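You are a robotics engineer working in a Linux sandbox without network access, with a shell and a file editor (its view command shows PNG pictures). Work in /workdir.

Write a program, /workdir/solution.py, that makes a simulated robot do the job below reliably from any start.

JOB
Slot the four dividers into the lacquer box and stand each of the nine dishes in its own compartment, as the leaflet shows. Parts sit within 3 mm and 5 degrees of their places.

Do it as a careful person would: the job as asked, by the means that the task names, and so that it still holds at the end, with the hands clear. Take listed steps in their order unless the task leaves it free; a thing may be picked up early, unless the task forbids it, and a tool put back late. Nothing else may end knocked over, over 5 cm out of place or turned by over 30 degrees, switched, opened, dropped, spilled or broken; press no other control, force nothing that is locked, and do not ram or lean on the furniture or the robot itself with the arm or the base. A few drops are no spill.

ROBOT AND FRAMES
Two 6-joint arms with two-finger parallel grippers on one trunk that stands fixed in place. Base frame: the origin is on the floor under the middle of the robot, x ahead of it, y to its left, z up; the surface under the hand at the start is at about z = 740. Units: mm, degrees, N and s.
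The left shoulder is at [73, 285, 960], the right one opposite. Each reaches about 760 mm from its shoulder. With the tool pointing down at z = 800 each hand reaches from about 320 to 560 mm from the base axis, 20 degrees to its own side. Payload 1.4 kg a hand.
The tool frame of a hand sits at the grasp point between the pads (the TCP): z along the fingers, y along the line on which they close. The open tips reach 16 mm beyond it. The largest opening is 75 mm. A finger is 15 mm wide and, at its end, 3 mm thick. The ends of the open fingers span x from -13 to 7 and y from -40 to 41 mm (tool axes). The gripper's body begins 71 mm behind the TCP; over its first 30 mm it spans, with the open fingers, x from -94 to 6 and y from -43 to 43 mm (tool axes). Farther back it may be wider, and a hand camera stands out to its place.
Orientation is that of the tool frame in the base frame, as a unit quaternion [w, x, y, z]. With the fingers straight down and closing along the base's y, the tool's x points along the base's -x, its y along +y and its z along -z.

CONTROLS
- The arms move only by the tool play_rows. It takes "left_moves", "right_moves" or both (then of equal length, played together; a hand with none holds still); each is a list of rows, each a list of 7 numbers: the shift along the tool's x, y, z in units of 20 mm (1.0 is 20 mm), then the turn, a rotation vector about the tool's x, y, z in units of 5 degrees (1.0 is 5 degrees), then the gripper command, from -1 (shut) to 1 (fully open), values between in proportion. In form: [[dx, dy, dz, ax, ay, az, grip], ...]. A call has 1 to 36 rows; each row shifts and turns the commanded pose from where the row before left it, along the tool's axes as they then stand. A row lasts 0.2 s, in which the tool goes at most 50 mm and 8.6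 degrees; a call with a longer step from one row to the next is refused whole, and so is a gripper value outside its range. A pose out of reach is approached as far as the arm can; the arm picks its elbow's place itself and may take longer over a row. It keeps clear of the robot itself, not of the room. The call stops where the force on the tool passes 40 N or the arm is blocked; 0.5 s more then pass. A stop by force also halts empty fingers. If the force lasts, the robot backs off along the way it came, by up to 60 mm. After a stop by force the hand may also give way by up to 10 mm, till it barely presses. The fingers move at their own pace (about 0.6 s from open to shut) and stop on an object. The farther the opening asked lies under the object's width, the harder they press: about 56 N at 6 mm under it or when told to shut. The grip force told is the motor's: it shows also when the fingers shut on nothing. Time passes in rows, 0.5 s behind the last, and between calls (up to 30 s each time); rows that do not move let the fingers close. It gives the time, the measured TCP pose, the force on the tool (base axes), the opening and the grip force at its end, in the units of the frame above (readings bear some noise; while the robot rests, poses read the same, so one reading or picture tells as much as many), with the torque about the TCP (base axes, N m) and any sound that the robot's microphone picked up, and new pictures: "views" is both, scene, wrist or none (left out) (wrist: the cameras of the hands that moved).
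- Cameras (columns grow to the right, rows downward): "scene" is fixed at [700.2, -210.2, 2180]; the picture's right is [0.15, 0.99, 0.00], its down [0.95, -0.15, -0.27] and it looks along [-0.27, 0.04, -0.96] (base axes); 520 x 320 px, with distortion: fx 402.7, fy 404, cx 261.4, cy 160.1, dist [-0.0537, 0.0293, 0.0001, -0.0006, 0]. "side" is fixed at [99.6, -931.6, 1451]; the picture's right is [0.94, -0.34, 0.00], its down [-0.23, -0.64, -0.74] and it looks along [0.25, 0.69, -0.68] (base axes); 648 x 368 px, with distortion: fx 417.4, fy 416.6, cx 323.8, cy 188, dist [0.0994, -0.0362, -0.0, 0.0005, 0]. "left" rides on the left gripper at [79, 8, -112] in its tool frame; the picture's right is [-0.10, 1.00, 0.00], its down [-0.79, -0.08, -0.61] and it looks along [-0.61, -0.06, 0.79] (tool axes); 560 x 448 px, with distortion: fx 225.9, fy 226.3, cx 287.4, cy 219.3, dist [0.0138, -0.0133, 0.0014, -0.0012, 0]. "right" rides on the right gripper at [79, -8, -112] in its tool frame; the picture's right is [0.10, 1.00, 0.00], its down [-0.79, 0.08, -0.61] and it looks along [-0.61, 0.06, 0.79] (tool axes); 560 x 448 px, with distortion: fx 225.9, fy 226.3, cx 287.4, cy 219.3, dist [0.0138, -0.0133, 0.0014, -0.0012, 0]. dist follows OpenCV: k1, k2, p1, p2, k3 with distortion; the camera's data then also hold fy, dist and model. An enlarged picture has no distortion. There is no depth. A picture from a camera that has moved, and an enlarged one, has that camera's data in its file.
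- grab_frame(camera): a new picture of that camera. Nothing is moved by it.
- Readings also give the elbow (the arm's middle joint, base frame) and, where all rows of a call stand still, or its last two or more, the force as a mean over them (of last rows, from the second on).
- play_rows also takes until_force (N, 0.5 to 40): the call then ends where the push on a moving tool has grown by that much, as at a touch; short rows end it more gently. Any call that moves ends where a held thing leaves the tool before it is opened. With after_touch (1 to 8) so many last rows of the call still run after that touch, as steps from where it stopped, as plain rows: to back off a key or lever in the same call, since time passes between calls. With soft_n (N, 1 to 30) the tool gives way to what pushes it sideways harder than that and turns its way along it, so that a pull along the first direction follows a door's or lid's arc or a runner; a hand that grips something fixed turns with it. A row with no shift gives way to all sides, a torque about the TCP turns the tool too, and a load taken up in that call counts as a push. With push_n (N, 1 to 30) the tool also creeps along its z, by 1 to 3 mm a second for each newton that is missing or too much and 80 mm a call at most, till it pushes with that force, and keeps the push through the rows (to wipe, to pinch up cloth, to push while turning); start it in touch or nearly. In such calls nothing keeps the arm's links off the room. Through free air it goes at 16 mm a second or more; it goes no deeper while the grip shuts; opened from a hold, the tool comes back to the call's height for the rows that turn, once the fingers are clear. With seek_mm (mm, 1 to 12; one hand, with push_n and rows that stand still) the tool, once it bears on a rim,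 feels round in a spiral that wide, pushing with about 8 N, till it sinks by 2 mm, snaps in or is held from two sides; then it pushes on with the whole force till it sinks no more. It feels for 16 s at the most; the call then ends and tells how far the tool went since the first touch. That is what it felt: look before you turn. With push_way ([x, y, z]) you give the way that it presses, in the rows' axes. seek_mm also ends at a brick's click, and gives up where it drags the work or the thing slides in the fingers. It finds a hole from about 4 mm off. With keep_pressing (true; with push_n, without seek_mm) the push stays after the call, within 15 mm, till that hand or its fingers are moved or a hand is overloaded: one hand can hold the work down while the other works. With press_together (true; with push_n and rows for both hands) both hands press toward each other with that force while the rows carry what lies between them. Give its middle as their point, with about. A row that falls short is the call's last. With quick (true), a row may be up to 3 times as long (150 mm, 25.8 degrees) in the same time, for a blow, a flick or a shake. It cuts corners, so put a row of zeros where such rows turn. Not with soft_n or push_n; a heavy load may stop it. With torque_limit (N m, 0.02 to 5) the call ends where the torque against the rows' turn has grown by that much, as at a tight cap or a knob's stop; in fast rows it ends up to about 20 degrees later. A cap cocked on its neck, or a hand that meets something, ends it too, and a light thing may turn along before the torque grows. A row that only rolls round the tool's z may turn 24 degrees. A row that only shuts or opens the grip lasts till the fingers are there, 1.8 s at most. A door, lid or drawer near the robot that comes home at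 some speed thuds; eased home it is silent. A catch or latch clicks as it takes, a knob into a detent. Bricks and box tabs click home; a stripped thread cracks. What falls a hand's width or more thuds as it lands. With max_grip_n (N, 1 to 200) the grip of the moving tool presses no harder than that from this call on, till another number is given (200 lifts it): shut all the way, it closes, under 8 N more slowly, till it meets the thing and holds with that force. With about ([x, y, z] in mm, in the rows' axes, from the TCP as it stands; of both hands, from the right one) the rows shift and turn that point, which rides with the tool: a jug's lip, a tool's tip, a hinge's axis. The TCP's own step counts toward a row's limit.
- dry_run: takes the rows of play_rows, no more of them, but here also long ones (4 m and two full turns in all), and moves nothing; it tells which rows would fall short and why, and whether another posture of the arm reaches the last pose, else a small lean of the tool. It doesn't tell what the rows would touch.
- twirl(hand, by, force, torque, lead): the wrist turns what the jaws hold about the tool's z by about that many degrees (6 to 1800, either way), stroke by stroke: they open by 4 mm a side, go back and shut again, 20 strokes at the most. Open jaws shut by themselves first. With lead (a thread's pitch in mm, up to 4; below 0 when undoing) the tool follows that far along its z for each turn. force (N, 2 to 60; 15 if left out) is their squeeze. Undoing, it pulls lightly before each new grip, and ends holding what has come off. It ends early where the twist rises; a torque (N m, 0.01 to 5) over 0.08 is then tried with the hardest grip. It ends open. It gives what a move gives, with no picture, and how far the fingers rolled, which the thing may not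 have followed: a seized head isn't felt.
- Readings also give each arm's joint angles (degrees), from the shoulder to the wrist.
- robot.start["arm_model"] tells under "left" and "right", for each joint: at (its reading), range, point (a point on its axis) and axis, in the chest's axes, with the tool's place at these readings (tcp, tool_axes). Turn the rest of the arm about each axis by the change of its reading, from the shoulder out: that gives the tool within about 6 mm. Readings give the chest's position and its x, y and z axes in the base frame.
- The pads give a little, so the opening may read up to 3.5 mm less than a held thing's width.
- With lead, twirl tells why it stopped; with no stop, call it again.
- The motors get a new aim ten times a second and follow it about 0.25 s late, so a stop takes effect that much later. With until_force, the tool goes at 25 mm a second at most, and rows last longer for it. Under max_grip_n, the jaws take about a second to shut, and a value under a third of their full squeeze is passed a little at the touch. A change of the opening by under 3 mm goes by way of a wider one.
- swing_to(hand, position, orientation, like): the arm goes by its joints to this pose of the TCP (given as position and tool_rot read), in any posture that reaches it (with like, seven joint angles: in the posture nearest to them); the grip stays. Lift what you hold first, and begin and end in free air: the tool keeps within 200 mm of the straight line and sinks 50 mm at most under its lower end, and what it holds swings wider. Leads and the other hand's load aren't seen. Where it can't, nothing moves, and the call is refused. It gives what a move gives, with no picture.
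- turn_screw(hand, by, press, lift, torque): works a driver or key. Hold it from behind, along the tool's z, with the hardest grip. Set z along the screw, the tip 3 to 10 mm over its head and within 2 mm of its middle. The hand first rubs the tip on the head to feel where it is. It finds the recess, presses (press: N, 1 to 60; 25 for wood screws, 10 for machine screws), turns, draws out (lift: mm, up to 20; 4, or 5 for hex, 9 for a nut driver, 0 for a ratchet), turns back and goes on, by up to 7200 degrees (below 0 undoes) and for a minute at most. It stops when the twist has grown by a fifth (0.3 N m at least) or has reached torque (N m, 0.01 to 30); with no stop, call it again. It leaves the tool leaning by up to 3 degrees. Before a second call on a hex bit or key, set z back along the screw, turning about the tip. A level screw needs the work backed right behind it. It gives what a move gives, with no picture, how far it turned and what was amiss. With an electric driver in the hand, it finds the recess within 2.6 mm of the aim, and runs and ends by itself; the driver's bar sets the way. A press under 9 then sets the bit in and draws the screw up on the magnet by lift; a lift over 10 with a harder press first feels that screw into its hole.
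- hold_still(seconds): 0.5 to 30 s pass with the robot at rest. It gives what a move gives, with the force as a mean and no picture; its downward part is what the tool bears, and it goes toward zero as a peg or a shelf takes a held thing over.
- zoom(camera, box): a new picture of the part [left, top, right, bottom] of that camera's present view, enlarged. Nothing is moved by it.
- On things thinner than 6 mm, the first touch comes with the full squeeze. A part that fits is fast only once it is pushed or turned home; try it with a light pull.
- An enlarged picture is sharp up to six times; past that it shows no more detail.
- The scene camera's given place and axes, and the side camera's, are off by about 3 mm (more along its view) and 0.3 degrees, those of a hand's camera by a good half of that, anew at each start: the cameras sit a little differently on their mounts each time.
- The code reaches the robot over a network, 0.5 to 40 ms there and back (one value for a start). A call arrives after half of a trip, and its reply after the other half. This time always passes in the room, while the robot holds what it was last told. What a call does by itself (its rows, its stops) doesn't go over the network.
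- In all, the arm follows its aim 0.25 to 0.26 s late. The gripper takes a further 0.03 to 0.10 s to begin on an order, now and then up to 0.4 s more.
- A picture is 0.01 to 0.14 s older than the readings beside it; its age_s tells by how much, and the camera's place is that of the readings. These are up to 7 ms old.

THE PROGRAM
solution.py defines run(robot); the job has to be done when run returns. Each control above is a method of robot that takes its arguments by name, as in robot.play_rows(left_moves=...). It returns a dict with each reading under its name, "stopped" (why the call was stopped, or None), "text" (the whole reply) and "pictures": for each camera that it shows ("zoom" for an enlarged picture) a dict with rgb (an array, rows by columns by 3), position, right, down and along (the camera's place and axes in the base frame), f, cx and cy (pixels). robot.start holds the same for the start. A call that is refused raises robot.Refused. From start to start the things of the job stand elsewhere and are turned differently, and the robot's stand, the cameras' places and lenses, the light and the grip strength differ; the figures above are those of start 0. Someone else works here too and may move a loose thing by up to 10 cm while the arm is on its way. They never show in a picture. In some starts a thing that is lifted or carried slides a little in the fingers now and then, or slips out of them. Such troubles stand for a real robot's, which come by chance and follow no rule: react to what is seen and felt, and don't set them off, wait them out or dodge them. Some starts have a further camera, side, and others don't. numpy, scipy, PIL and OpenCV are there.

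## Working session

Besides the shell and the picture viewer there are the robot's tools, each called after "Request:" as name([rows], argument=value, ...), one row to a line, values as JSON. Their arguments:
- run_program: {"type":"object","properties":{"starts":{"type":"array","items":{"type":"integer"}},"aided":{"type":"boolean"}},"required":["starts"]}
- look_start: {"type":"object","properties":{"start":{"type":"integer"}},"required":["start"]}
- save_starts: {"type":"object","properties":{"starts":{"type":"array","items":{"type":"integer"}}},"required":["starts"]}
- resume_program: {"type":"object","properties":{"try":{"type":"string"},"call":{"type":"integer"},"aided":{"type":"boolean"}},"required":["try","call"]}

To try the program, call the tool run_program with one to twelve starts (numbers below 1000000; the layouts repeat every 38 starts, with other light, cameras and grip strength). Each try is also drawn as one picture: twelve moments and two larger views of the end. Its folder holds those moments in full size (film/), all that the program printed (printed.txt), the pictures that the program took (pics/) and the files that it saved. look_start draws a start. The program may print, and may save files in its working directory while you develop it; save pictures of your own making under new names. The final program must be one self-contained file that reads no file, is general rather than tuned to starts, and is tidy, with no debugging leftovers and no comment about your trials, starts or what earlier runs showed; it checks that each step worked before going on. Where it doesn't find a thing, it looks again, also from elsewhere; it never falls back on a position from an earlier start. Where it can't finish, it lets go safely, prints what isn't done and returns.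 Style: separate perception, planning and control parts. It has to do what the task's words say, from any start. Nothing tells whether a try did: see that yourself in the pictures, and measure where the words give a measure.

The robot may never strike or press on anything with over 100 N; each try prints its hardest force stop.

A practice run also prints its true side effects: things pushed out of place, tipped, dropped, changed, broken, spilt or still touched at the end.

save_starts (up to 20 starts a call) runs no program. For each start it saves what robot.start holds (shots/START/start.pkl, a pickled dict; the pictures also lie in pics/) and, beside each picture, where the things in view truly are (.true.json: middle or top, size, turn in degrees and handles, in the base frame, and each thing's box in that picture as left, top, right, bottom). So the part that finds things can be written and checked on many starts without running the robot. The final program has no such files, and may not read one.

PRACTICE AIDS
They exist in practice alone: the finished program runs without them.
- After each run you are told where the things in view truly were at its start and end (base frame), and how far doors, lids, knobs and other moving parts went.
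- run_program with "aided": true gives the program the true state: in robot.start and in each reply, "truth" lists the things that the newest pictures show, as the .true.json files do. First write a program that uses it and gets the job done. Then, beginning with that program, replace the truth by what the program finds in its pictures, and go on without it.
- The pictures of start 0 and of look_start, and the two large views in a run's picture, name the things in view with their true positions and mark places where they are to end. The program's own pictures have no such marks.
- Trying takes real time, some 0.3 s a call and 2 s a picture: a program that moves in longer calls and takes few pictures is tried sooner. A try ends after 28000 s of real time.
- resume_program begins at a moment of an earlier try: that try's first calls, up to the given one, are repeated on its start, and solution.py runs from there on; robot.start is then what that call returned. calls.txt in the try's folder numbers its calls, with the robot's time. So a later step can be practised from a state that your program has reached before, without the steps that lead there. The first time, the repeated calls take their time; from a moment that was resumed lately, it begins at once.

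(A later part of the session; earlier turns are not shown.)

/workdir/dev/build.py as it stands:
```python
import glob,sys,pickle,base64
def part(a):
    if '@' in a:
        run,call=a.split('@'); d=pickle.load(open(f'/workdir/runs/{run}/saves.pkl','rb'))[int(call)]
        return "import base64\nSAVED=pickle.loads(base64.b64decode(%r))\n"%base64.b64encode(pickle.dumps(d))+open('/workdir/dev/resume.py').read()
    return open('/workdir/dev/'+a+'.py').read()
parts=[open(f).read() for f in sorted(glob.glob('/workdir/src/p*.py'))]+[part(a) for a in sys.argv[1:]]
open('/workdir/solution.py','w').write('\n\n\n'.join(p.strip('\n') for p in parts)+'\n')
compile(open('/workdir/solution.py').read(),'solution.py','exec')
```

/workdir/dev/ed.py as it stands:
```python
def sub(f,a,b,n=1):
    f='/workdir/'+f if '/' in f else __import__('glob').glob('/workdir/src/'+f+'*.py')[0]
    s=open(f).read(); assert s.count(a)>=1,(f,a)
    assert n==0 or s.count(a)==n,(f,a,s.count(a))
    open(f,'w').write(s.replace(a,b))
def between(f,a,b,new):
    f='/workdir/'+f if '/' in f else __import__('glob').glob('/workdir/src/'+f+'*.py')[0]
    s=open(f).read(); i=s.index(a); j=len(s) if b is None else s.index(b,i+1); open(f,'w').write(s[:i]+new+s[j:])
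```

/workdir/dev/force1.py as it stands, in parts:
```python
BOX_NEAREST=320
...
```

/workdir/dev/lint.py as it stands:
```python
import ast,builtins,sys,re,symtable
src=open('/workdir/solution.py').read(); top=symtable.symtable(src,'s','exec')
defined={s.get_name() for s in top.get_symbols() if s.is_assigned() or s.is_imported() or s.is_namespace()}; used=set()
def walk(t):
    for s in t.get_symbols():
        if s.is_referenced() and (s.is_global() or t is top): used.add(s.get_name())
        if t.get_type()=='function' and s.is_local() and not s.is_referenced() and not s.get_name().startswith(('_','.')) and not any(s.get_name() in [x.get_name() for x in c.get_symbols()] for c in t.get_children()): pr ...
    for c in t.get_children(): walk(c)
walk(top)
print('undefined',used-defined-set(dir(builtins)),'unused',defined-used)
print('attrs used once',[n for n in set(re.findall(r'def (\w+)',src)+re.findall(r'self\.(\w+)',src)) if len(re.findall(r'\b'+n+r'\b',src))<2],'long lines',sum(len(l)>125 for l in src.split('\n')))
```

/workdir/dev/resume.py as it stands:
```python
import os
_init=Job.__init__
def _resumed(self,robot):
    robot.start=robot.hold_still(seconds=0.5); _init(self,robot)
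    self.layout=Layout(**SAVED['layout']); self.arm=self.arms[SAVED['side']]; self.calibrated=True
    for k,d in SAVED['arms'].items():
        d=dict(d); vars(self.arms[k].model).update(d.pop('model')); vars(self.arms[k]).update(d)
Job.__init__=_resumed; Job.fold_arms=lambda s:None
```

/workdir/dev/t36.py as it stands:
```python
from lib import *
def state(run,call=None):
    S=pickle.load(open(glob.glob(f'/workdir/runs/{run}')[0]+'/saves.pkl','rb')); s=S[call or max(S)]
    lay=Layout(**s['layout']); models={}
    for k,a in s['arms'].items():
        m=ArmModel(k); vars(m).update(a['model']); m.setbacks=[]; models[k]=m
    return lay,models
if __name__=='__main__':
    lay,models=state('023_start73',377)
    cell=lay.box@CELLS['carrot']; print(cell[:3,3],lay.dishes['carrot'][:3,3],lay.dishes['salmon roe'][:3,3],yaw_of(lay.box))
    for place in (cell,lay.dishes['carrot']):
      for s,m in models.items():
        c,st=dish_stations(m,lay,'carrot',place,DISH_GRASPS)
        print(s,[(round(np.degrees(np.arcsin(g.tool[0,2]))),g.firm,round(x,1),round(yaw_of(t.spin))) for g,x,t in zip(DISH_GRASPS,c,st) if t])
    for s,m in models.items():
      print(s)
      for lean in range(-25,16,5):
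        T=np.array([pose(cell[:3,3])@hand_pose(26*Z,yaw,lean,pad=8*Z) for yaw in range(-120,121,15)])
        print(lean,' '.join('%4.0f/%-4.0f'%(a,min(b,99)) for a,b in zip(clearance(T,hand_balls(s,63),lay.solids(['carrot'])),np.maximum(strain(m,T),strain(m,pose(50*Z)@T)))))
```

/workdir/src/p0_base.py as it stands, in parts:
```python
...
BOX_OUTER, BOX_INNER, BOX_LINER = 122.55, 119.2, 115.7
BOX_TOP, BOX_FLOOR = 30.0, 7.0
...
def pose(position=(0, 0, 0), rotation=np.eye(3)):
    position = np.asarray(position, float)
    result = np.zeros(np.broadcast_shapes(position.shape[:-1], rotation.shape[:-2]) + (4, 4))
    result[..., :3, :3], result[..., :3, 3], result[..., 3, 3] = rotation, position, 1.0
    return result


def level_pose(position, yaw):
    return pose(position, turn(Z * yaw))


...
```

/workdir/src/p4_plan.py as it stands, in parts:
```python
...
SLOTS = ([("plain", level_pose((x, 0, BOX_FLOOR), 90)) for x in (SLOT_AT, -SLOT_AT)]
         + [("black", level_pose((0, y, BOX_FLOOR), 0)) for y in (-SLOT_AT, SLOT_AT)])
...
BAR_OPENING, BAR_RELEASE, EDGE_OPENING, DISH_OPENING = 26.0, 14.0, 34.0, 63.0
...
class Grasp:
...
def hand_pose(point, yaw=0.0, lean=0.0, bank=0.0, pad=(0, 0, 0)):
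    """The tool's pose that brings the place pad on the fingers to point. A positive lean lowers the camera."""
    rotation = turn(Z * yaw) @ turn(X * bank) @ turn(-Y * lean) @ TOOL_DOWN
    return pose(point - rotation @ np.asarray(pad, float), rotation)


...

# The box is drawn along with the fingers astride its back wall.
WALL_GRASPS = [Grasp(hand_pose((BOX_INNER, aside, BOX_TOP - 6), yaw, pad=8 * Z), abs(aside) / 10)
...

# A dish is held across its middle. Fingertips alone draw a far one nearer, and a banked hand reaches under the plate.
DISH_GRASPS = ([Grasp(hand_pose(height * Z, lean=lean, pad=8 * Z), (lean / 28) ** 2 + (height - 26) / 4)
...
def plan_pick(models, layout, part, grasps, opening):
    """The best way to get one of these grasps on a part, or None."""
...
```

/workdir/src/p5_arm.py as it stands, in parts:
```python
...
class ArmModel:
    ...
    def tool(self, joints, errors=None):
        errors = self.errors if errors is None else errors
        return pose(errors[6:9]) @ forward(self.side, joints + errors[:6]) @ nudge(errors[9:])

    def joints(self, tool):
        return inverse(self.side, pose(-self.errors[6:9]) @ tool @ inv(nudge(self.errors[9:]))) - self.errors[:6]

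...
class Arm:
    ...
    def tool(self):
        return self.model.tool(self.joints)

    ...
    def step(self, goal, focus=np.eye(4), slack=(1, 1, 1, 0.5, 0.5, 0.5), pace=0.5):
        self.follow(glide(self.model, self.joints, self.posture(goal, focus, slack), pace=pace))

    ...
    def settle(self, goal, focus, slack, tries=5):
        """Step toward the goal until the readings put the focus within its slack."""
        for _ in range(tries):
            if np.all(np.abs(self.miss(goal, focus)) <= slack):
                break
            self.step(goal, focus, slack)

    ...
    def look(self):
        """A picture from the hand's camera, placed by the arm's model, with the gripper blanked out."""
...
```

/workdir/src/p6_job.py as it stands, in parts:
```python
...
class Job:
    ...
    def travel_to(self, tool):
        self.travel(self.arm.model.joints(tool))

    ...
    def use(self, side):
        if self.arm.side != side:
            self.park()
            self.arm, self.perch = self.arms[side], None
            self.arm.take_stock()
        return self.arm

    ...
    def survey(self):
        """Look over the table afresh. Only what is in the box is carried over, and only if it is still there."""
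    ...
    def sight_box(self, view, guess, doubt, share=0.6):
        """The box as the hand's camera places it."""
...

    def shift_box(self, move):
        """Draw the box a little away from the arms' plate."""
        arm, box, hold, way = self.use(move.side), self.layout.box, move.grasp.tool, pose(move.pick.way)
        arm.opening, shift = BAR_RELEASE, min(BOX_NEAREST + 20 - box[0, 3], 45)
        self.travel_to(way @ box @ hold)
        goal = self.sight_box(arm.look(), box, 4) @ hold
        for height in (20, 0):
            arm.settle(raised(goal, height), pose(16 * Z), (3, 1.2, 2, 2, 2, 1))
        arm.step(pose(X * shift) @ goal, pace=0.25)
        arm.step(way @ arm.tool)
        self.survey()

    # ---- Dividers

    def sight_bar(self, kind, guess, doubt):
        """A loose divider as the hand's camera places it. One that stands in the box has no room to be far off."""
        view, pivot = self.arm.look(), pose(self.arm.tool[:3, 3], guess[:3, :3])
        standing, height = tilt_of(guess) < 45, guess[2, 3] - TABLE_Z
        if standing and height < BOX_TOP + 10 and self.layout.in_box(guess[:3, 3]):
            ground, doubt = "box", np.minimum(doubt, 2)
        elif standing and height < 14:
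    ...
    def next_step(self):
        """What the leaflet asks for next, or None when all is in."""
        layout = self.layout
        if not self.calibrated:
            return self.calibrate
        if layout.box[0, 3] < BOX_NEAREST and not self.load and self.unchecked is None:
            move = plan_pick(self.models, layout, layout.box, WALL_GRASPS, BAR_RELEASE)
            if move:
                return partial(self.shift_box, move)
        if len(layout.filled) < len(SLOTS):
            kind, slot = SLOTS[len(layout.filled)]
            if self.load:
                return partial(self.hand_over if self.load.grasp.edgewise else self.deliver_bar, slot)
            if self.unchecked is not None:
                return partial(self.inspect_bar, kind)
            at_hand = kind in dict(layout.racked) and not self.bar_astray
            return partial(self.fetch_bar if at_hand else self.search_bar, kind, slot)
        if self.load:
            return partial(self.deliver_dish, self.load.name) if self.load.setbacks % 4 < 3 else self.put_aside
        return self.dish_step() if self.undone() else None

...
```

```bash
cd /workdir/dev; cat > /tmp/e.py <<'E'
from ed import *
between('p6','    def shift_box','    # ---- Dividers','''    def shift_box(self, move):
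        """Push the box a little away from the arms' plate. The soft arm has to aim beyond by as much as it lags."""
        arm, box, hold, way = self.use(move.side), self.layout.box, move.grasp.tool, pose(move.pick.way)
        arm.opening, shift, lag = BAR_OPENING, min(BOX_NEAREST + 25 - box[0, 3], 50), 0.0
        self.travel_to(way @ box @ hold)
        start = self.sight_box(arm.look(), box, 4) @ hold
        arm.settle(start, pose(16 * Z), (4, 3, 3, 2, 2, 2))
        for _ in range(3):
            arm.step(pose(X * (shift + lag)) @ start, pace=0.25)
            lag = min(lag + shift - (arm.tool - start)[0, 3], 45)
        arm.step(way @ arm.tool)
        self.survey()

''')
sub('p6','WALL_GRASPS, BAR_RELEASE)','WALL_GRASPS, BAR_OPENING)')
between('p4','# The box is drawn along','# A dish is held across','''# The box is pushed along with the fingers astride its back wall.
WALL_GRASPS = [Grasp(hand_pose((BOX_INNER, aside, BOX_TOP - 7), 90 * side, bank=-22 * side, pad=8 * Z), abs(aside) / 9)
               for aside in (0, -18, 18) for side in (-1, 1)]

''')
E
PYTHONPATH=. python3 /tmp/e.py; cat > t124.py <<'E'
from t36 import *
lay,models=state('054_start183',114)
for filled in ([],SLOTS):
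  for x,y in ((320,0),(284,0),(284,-60),(284,60),(250,0),(220,0)):
    lay.box=level_pose((x,y,740),1); lay.filled=filled
    m=plan_pick(models,lay,lay.box,WALL_GRASPS,BAR_OPENING)
    print(len(filled),x,y,m and (m.side,round(m.cost,1),m.grasp.tool[:3,2],[models[m.side].joints(pose(X*s)@lay.box@m.grasp.tool).round() for s in (0,90)]))
E
python3 t124.py; cd ..; python3 dev/build.py trace onlybars force1; for s in 183 35; do grep -E 'INSERTED|PUT|FETCH|TROUB' runs/057_start$s/printed.txt | cut -c1-90 | tr '\n' '|'; echo; done
```

```text
0 320 0 ('left', np.float64(0.9), array([ 0.37,  0.  , -0.93]), [array([-47.,  50.,  86.,  28.,  16., -42.]), array([-39.,  65.,  57.,  40.,  13., -49.])])
0 284 0 ('left', np.float64(0.9), array([ 0.37,  0.  , -0.93]), [array([-50.,  46.,  94.,  25.,  16., -38.]), array([-42.,  58.,  70.,  34.,  14., -46.])])
0 284 -60 ('right', np.float64(0.9), array([ 0.37, -0.  , -0.93]), [array([ 46.,  41., 103.,  21., -16.,  46.]), array([ 38.,  53.,  80.,  30., -13.,  54.])])
0 284 60 ('left', np.float64(0.9), array([ 0.37,  0.  , -0.93]), [array([-45.,  38., 108.,  17.,  15., -44.]), array([-37.,  49.,  87.,  25.,  13., -52.])])
0 250 0 ('left', np.float64(1.0), array([ 0.37,  0.  , -0.93]), [array([-54.,  42., 100.,  23.,  17., -35.]), array([-45.,  53.,  81.,  30.,  15., -44.])])
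0 220 0 ('left', np.float64(1.0), array([ 0.37,  0.  , -0.93]), [array([-57.,  40., 105.,  22.,  18., -31.]), array([-48.,  49.,  88.,  27.,  16., -41.])])
4 320 0 ('left', np.float64(1.5), array([ 0.37,  0.  , -0.93]), [array([-47.,  50.,  86.,  28.,  16., -42.]), array([-39.,  65.,  57.,  40.,  13., -49.])])
4 284 0 ('left', np.float64(1.5), array([ 0.37,  0.  , -0.93]), [array([-50.,  46.,  94.,  25.,  16., -38.]), array([-42.,  58.,  70.,  34.,  14., -46.])])
4 284 -60 ('right', np.float64(1.5), array([ 0.37, -0.  , -0.93]), [array([ 46.,  41., 103.,  21., -16.,  46.]), array([ 38.,  53.,  80.,  30., -13.,  54.])])
4 284 60 ('left', np.float64(1.5), array([ 0.37,  0.  , -0.93]), [array([-45.,  38., 108.,  17.,  15., -44.]), array([-37.,  49.,  87.,  25.,  13., -52.])])
4 250 0 ('left', np.float64(1.6), array([ 0.37,  0.  , -0.93]), [array([-54.,  42., 100.,  23.,  17., -35.]), array([-45.,  53.,  81.,  30.,  15., -44.])])
4 220 0 ('left', np.float64(1.6), array([ 0.37,  0.  , -0.93]), [array([-57.,  40., 105.,  22.,  18., -31.]), array([-48.,  49.,  88.,  27.,  16., -41.])])
FETCH_BAR plain c402| INSERTED False| INSERTED False| INSERTED True|
TROUBLE c66 the right arm cannot reach there [430. -10. 768.] 14.4|TROUBLE c86 the left arm cannot reach there [423.  -9. 775.] 14.6|TROUBLE c106 the right arm cannot reach there [438.  -9. 773.] 14.4|FETCH_BAR plain c305| INSERTED True|FETCH_BAR plain c342|PUT_ASIDE|TROUBLE c362 the plain divider does not go into its slot [292. 180. 824.] 14.3|FETCH_BAR plain c382| INSERTED True|FETCH_BAR black c414| INSERTED True|FETCH_BAR black c447|PUT_ASIDE|TROUBLE c465 the black divider does not go into its slot [277. 230. 824.] 14.4|FETCH_BAR black c484|PUT_ASIDE|TROUBLE c502 the black divider does not go into its slot [279. 231. 824.] 14.3|FETCH_BAR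 black c521| INSERTED True|
```

```bash
cd /workdir; awk '/DELIVER_BAR plain c414/,/INSERTED True/' runs/057_start183/printed.txt | grep -v HELD | cut -c1-150 | tr -s ' '
```

```text
DELIVER_BAR plain c414
 #52 c420 bar 1.00/102 [-0.96 0.25 0.13 0.37 -1.13 0.19]
 #52 c420 bar 1.00/102 [-0.98 0.29 1.18 0.32 -1.14 0.18]
 #52 c420 bar 0.97/102 [-1.23 0.26 0.16 0.33 -6.11 0.08]
 #52 c420 bar 0.89/91 [-0.84 0.31 1.47 0.32 3.99 0.26]
 #52 c420 bar 0.97/102 [-1.72 0.09 2.78 0.41 -6.06 0.04]
 #52 c420 bar 0.79/108 [-4.49 0.04 -0.72 0.19 -1.87 -0.35]
 #51 c419 box 0.94/360 [ 0.68 0.18 0.42 -0.01 0.24 0.07]
 step [ 2.59 -2.76 9.13 -9.88 -3.61 -2.78] miss [-0.35 2. 1.85 0.3 -0.29 0.14] F [ 1. -1. 0.]
 step [-0.08 -0.01 -0.02 -0.04 0.01 0.09] miss [ 0.26 1.85 1.85 0.35 -0.33 0.16] F [ 1. -1. 0.]
 step [-0.09 0.05 -0.02 0.12 -0.07 -0.31] miss [ 0.43 1.55 1.64 0.15 -0.28 -0.22] F [ 1. -1. -0.]
 step [ 0.1 0.03 0.04 0.01 -0.02 -0. ] miss [-0.3 1.53 1.46 0.1 -0.25 -0.11] F [-0. 1. -0.]
 step [-0. -0.07 0.1 -0.02 -0.08 0.09] miss [-0.34 0.91 1.47 0.04 -0.3 -0.01] F [ 3. -2. -0.]
 #53 c426 box 1.00/284 [-1.04 0.02 0.15 0.06 -0.05 -0.03]
 step [-0.11 0.1 0.09 -0.29 0.08 0.1 ] miss [-0.46 0.9 3.63 0.22 -0.26 -0.07] F [ 0. -1. 0.]
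 step [ 0. 0.05 0.06 -0.4 -0. 0.02] miss [ 0.35 1.82 2.59 0.42 -0.47 -0.08] F [-1. 0. -0.]
 step [-0.02 0.23 0.04 0.11 -0.1 0.07] miss [-0.52 0.34 1.33 0.09 -0.27 0.01] F [0. 0. 0.]
 #54 c430 box 1.00/283 [-0.43 -0.07 0.26 0.01 0.03 0.1 ]
 step [-0.01 0. 0. -0.1 -0.01 0. ] miss [-0.52 0.57 1.39 0.17 -0.38 0.1 ] F [-1. 0. -0.]
 #55 c432 box 1.00/284 [ 0.28 0.05 0.01 0.02 -0.01 -0.04]
 step [ 0.1 1.1 0.02 -0.89 -0.08 -0.1 ] miss [ 0.5 1.27 3.04 -0.03 -0.26 0.09] F [ 1. -1. 0.]
 step [ 0.76 0.29 -0.13 0.68 -0.19 -1.09] miss [ 0.67 2.81 6.02 -0.79 0.16 -0.15] F [-0. -0. 1.]
 #56 c435 box 1.00/272 [-0.05 -0.12 0.21 0.11 -0.03 -0.07]
 step [-0.64 -1.9 0.02 0.93 0.09 1. ] miss [-1.35 0.59 1.46 0.09 -0.39 0.04] F [-2. 2. -1.]
 INSERTED False
 #58 c442 bar 0.88/92 [0.02 0.25 0.08 0.3 0.89 0.11]
 #58 c442 bar 0.88/91 [0.08 0.28 0.89 0.27 0.42 0.13]
 #58 c442 bar 0.98/102 [-0.16 0.23 0.03 0.28 -4.96 0.03]
 #58 c442 bar 0.94/90 [0.56 0.36 2.17 0.31 2.8 0.36]
 #58 c442 bar 0.99/102 [-0.6 0.09 2.6 0.36 -4.9 0.01]
 #58 c442 bar 0.99/102 [ -1.2 0.1 2.57 0.36 -11.89 -0. ]
 #57 c441 box 0.94/362 [-0.04 0.34 0.14 -0.04 0.13 0.11]
 step [ 3.09 -4.14 11.23 -11.54 -5.42 -3.31] miss [-0.93 -0.29 1.81 -0.17 -0.17 -0.04] F [-2. 2. -1.]
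 #59 c444 box 1.00/290 [-0.56 -0.56 0.87 0.08 0.14 -0. ]
 step [-0.01 0.25 0.02 -0.61 -0.08 0.08] miss [ 0.32 1.38 3.14 0.1 -0.6 -0. ] F [-0. 0. 0.]
 step [ 0.03 -0.01 0.1 0.01 -0.1 -0.18] miss [-0.16 1.06 2.84 -0.05 -0.6 -0.14] F [-0. -0. 0.]
 step [-0.04 0.02 0.21 -0.31 0.38 0.39] miss [-1. 1.06 2.38 0.29 -0.38 0.19] F [ 0. -0. -1.]
 step [-0.25 -0.01 0.02 0.24 0.02 -0. ] miss [-0.63 -0.59 2.67 0.1 -0.19 -0.04] F [ 0. -0. -1.]
 #60 c449 box 1.00/288 [-0. 0.35 -0.53 0.02 -0.04 0.08]
 step [ 0.09 -0. 0.05 -0.55 -0.01 0.01] miss [ 0.37 0.86 1.29 0.48 -0.51 0.1 ] F [ 0. -1. -1.]
 step [-0.02 0.08 0.02 0.04 0. -0.03] miss [ 0.03 0.42 0.87 0.38 -0.41 0.06] F [ 0. 0. -1.]
 #61 c452 box 1.00/290 [ 0.31 0.2 0.4 0.01 0.01 -0.09]
 step [-0.07 1.22 0.18 -1.24 0.13 0.01] miss [ 1.42 0.89 1.7 0.35 -0.21 -0.08] F [ 0. -0. -0.]
 step [ 1.09 0.5 0.02 0.42 -1.51 -1.29] miss [ 4.14 0.33 0.78 -1.33 -0.67 -0.12] F [-1. -1. -1.]
 #62 c455 box 0.99/277 [ 1.16 0.36 0.13 0.09 0. -0.12]
 step [-1.47 2.1 -0.09 -1.79 3.1 2.09] miss [ 6.29 0.36 3.1 0.72 -1.77 0.24] F [-1. -0. -0.]
 step [-1.53 0.49 -0.07 -0.37 2.99 1.81] miss [ 4.02 -0.33 5.6 2.83 -2.97 0.48] F [-1. -0. 3.]
 #63 c458 box 0.96/248 [-1.64 -0.78 -0.27 -0.14 0.04 0.23]
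 step [ 2.29 -5. 0.09 3.67 -4.72 -2.92] miss [-0.94 0.68 1.51 0.27 -0.39 0.11] F [-2. 1. -0.]
 INSERTED False
 #65 c465 bar 1.00/102 [ 0.04 0.26 0.03 0.26 -1.86 0.08]
 #65 c465 bar 1.00/102 [ 0.03 0.27 0.25 0.26 -1.87 0.08]
 #65 c465 bar 1.00/102 [ 0.03 0.27 0.23 0.26 -8.85 0.07]
 #65 c465 bar 0.97/91 [0.42 0.35 1.65 0.27 0.42 0.31]
 #65 c465 bar 1.00/102 [-0.65 0.12 2.77 0.35 -8.82 0.04]
 #65 c465 bar 0.79/101 [ 1.33 0.03 -0.7 0.1 -6.15 -0.34]
 #64 c464 box 0.94/360 [ 0.6 -0.22 0.22 0.07 0.34 0.16]
 step [ 2.77 -3.11 9.71 -10.29 -3.81 -3.49] miss [-0.25 1.06 0.76 0.09 -0.19 -0.17] F [-1. -0. -0.]
 #66 c467 box 1.00/283 [-0.91 0.49 0.66 -0.07 -0.07 -0.04]
 step [ 0.03 0.14 0.03 -0.59 -0.08 0.11] miss [ 0.58 1.85 2.72 0.28 -0.47 -0.1 ] F [-2. 2. 0.]
 step [-0. 0.04 0.05 -0.11 0. -0. ] miss [ 0.57 1.9 2.27 0.3 -0.48 -0.11] F [ 1. -1. -2.]
 step [-0.01 0.1 -0. 0. 0. 0.08] miss [ 0.36 1.47 1.76 0.23 -0.41 -0.03] F [ 1. -2. -0.]
 step [ 0. 0.02 0.1 0.18 -0.02 0.08] miss [-0.73 0.13 1.74 0.02 -0.22 0.07] F [ 1. -2. -0.]
 #67 c472 box 1.00/282 [ 0.45 0.25 -0.25 0.07 -0.07 -0.12]
 step [-0.06 1.1 0.2 -1.12 0.11 0.03] miss [ 0.63 0.33 2.67 0.02 0.05 -0.08] F [-1. 2. -0.]
 step [ 0.55 0.67 -0.11 -0.19 -1.21 -0.79] miss [ 4.79 0.2 0.61 -1.09 -0.58 -0.2 ] F [-1. 0. 0.]
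 #68 c475 box 1.00/276 [ 0.52 -0. 0.26 0.04 0.16 0.04]
 step [-1.55 2.24 0.02 -1.71 3.02 1.37] miss [ 5.95 0.24 1.95 0.66 -1.68 -0.52] F [ 2. -2. -0.]
 step [-1.61 1.09 -0.08 -0.67 3.68 2.33] miss [ 2.17 -0.28 2.04 3.21 -2.22 0.06] F [-2. 1. -0.]
 #69 c478 box 0.97/235 [-0.21 -0.56 -0.65 -0.05 0.02 -0.04]
 INSERTED True
```

Request:
run_program(starts=[183,4], aided=true)

```text
start 183: the program ran to its end; ended at 619 s after 367 calls; force stops 0; side effects: none; picture: runs/058_start183/film.png
truly, at the start (base frame, mm): lacquer box middle [311.0, 13.0, 755.0], turned -88.0 degrees; plain divider middle [348.0, 312.0, 755.0], turned -1.0 degrees; black divider middle [348.0, 362.0, 755.0], turned -1.0 degrees; plain divider middle [346.0, 212.0, 755.0], turned -1.0 degrees; black divider middle [347.0, 262.0, 755.0], turned -1.0 degrees; black bean dish middle [550.0, -304.0, 761.0], turned -42.0 degrees; egg roll dish middle [465.0, -193.0, 764.0], turned -53.0 degrees; kelp roll dish middle [265.0, -275.0, 764.0], turned -16.0 degrees; fish cake dish middle [438.0, -486.0, 760.0], turned 109.0 degrees; prawn dish middle [248.0, -194.0, 764.0], turned 180.0 degrees; chestnut dish middle [465.0, -275.0, 764.0], turned 95.0 degrees; lotus root dish middle [314.0, -467.0, 760.0], turned -124.0 degrees; salmon roe dish middle [503.0, -82.0, 760.0], turned -87.0 degrees; carrot dish middle [365.0, -275.0, 764.0], turned -154.0 degrees; divider tray middle [347.0, 287.0, 746.0], turned -91.0 degrees; serving tray middle [365.0, -275.0, 746.0], turned -90.0 degrees
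truly, at the end (base frame, mm): lacquer box middle [335.0, 14.0, 755.0], turned -89.0 degrees; plain divider middle [375.0, 15.0, 758.0], turned -89.0 degrees; black divider middle [336.0, -25.0, 758.0], turned 1.0 degrees; plain divider middle [296.0, 14.0, 758.0], turned -89.0 degrees; black divider middle [335.0, 54.0, 758.0], turned 1.0 degrees; black bean dish middle [550.0, -304.0, 761.0], turned -42.0 degrees; egg roll dish middle [465.0, -193.0, 764.0], turned -53.0 degrees; kelp roll dish middle [265.0, -275.0, 764.0], turned -16.0 degrees; fish cake dish middle [438.0, -486.0, 760.0], turned 109.0 degrees; prawn dish middle [248.0, -194.0, 764.0], turned 180.0 degrees; chestnut dish middle [465.0, -275.0, 764.0], turned 95.0 degrees; lotus root dish middle [314.0, -467.0, 760.0], turned -124.0 degrees; salmon roe dish middle [503.0, -82.0, 760.0], turned -87.0 degrees; carrot dish middle [365.0, -275.0, 764.0], turned -154.0 degrees; divider tray middle [347.0, 287.0, 746.0], turned -91.0 degrees

start 4: the program ran to its end; ended at 657 s after 384 calls; force stops 0; side effects: none; picture: runs/058_start4/film.png
truly, at the start (base frame, mm): lacquer box middle [315.0, -43.0, 755.0], turned -95.0 degrees; plain divider middle [365.0, 260.0, 755.0], turned 0.0 degrees; black divider middle [365.0, 310.0, 755.0], turned 0.0 degrees; plain divider middle [365.0, 160.0, 755.0], turned 0.0 degrees; black divider middle [365.0, 210.0, 755.0], turned 0.0 degrees; black bean dish middle [365.0, -407.0, 764.0], turned -90.0 degrees; egg roll dish middle [483.0, -358.0, 764.0], turned 23.0 degrees; kelp roll dish middle [229.0, -547.0, 760.0], turned 80.0 degrees; fish cake dish middle [354.0, -339.0, 764.0], turned 6.0 degrees; prawn dish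 middle [265.0, -243.0, 764.0], turned 58.0 degrees; chestnut dish middle [544.0, -541.0, 760.0], turned 93.0 degrees; lotus root dish middle [265.0, -407.0, 764.0], turned 132.0 degrees; salmon roe dish middle [399.0, -239.0, 764.0], turned 35.0 degrees; carrot dish middle [432.0, -545.0, 760.0], turned -23.0 degrees; divider tray middle [365.0, 235.0, 746.0], turned -90.0 degrees; serving tray middle [365.0, -325.0, 746.0], turned -90.0 degrees
truly, at the end (base frame, mm): lacquer box middle [348.0, -45.0, 755.0], turned -95.0 degrees; plain divider middle [388.0, -48.0, 758.0], turned -95.0 degrees; black divider middle [345.0, -84.0, 758.0], turned -5.0 degrees; plain divider middle [309.0, -42.0, 758.0], turned -95.0 degrees; black divider middle [351.0, -6.0, 758.0], turned -5.0 degrees; black bean dish middle [365.0, -407.0, 764.0], turned -90.0 degrees; egg roll dish middle [483.0, -358.0, 764.0], turned 23.0 degrees; kelp roll dish middle [229.0, -547.0, 760.0], turned 80.0 degrees; fish cake dish middle [354.0, -339.0, 764.0], turned 6.0 degrees; prawn dish middle [265.0, -243.0, 764.0], turned 58.0 degrees; chestnut dish middle [544.0, -541.0, 760.0], turned 93.0 degrees; lotus root dish middle [265.0, -407.0, 764.0], turned 132.0 degrees; salmon roe dish middle [399.0, -239.0, 764.0], turned 35.0 degrees; carrot dish middle [432.0, -545.0, 760.0], turned -23.0 degrees; divider tray middle [365.0, 235.0, 746.0], turned -90.0 degrees; serving tray middle [365.0, -325.0, 746.0], turned -90.0 degrees
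truly, parts that move: gift box front wall turns from 90 (shut) to 0 (open) degrees: 0 at the start, 0 to 0 on the way, 0 at the end
```

```bash
cd /workdir; for s in 183 4; do grep -E 'INSERTED|PUT|FETCH|TROUB|SHIFT' runs/058_start$s/printed.txt | cut -c1-40 | tr '\n' '|'; echo; grep -B2 -A9 SHIFT_BOX runs/058_start$s/printed.txt | cut -c1-130 | tr -s ' ' | head -12; done
```

```text
SHIFT_BOX c60|FETCH_BAR plain c78| INSERTED True|FETCH_BAR plain c112|PUT_ASIDE|TROUBLE c134 the plain divider does not |FETCH_BAR plain c153| INSERTED False| INSERTED False| INSERTED True|FETCH_BAR black c215| INSERTED True|FETCH_BAR black c247|PUT_ASIDE|TROUBLE c265 the black divider does not |FETCH_BAR black c284|PUT_ASIDE|TROUBLE c304 the black divider does not |FETCH_BAR black c323| INSERTED True|
CAL left 7 [-0.35 -0.33 0.85 0.55 0.49 -2.28 4.65 -8.77 -1.21 -0.75 0.13 -0.45 0.02 0.13 0.04]
 PLAN fallen spin 0 left lean 22 cost 0.9 firm 1 yaw 0 at [119.2 0. 23. ] via None
SHIFT_BOX c60
 #16 c62 box 0.90/174 [-1.41 -0.32 -0.2 -0.24 -0.35 -0.2 ]
 step [ -0.25 6.08 3.93 -10.05 -0.03 0.58] miss [ 0.94 -1.45 0.03 0.05 0.2 0.06] F [-1. 0. 0.]
 step [ 2.1 4.19 -8.85 8.75 -3.2 -1.89] miss [ 3.57 -24.01 -6.81 5.11 1.56 1.02] F [-5. 1. 3.]
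 step [ 2.03 3.63 -7.1 3.18 -0.3 -2.12] miss [ 3.83 -24.81 -7.45 5.16 1.74 1.14] F [-5. -1. 4.]
 step [ 0.02 0.06 -0.12 0.1 -0.08 -0.2 ] miss [ 3.77 -25.54 -7.73 5.24 1.7 1.32] F [-5. -2. 4.]
 step [-0.06 -5.28 -3.91 8.98 -0.23 0.01] miss [-1.46 -0.43 0.98 0.01 -0.32 -0. ] F [ 0. -1. 0.]
SURVEY #17 c78 box [334.45 5.89] 1.2 bars 4 + 0 dishes 9 placed 0 leaflet True
FETCH_BAR plain c78
 PLAN spin 0 left lean -5 cost 0.1 firm 1 yaw 0 at [-55. 0. 17.] via None
SHIFT_BOX c64|FETCH_BAR plain c85| INSERTED True|FETCH_BAR plain c121|PUT_ASIDE|TROUBLE c140 the plain divider does not |FETCH_BAR plain c159| INSERTED True|FETCH_BAR black c195| INSERTED True|FETCH_BAR black c231|PUT_ASIDE|TROUBLE c249 the black divider does not |FETCH_BAR black c268|PUT_ASIDE|TROUBLE c286 the black divider does not |FETCH_BAR black c305| INSERTED True|FETCH_BAR black c338| INSERTED True|
CAL left 7 [ 0.67 -0.11 0.98 1.22 -0.54 2.03 -3.25 14.37 -1.89 -0.17 -0.46 -0.28 0.07 0.04 -0.03]
 PLAN fallen spin 0 right lean 22 cost 0.8 firm 1 yaw 0 at [119.2 0. 23. ] via None
SHIFT_BOX c64
 #17 c68 box 0.97/170 [-1.69 0.63 -0.85 0.73 -0.46 0.16]
 step [ 0.4 6.23 4.33 -11.19 -0.3 -0.41] miss [ 0.66 1.65 0.84 -0.19 0.22 -0.19] F [ 0. -1. -0.]
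 step [-2.36 4.53 -9.74 9.59 3.7 1.9 ] miss [ 4.53 25.83 -7.04 -5.81 1.4 -0.97] F [-5. 0. 3.]
 step [-2.2 4.33 -8.28 2.82 -0.19 2.3 ] miss [ 4.12 22.05 -5.97 -4.9 1.43 -0.94] F [-3. 0. 2.]
 step [ 0.07 -0.01 0.07 -0.02 -0.09 0.02] miss [ 3.71 18.85 -4.54 -4.87 1.5 -1.03] F [-2. 2. 3.]
 step [ 0.09 -5.41 -3.8 9.4 0.18 -0.01] miss [-0.61 1.55 0.82 -0.26 -0.04 -0.12] F [-2. -2. 0.]
SURVEY #18 c85 box [339.9 -30.01] -4.4 bars 4 + 0 dishes 9 placed 0 leaflet True
FETCH_BAR plain c85
 PLAN spin 0 left lean -5 cost 0.2 firm 1 yaw 0 at [-55. 0. 17.] via None
```

```bash
cd /workdir; cp -r src dev/src_bak_0530; python3 dev/build.py; python3 dev/lint.py | tail -3; python3 dev/build.py trace
```

```text
unused local fetch_bar slot
undefined set() unused {'run'}
attrs used once [] long lines 0
```

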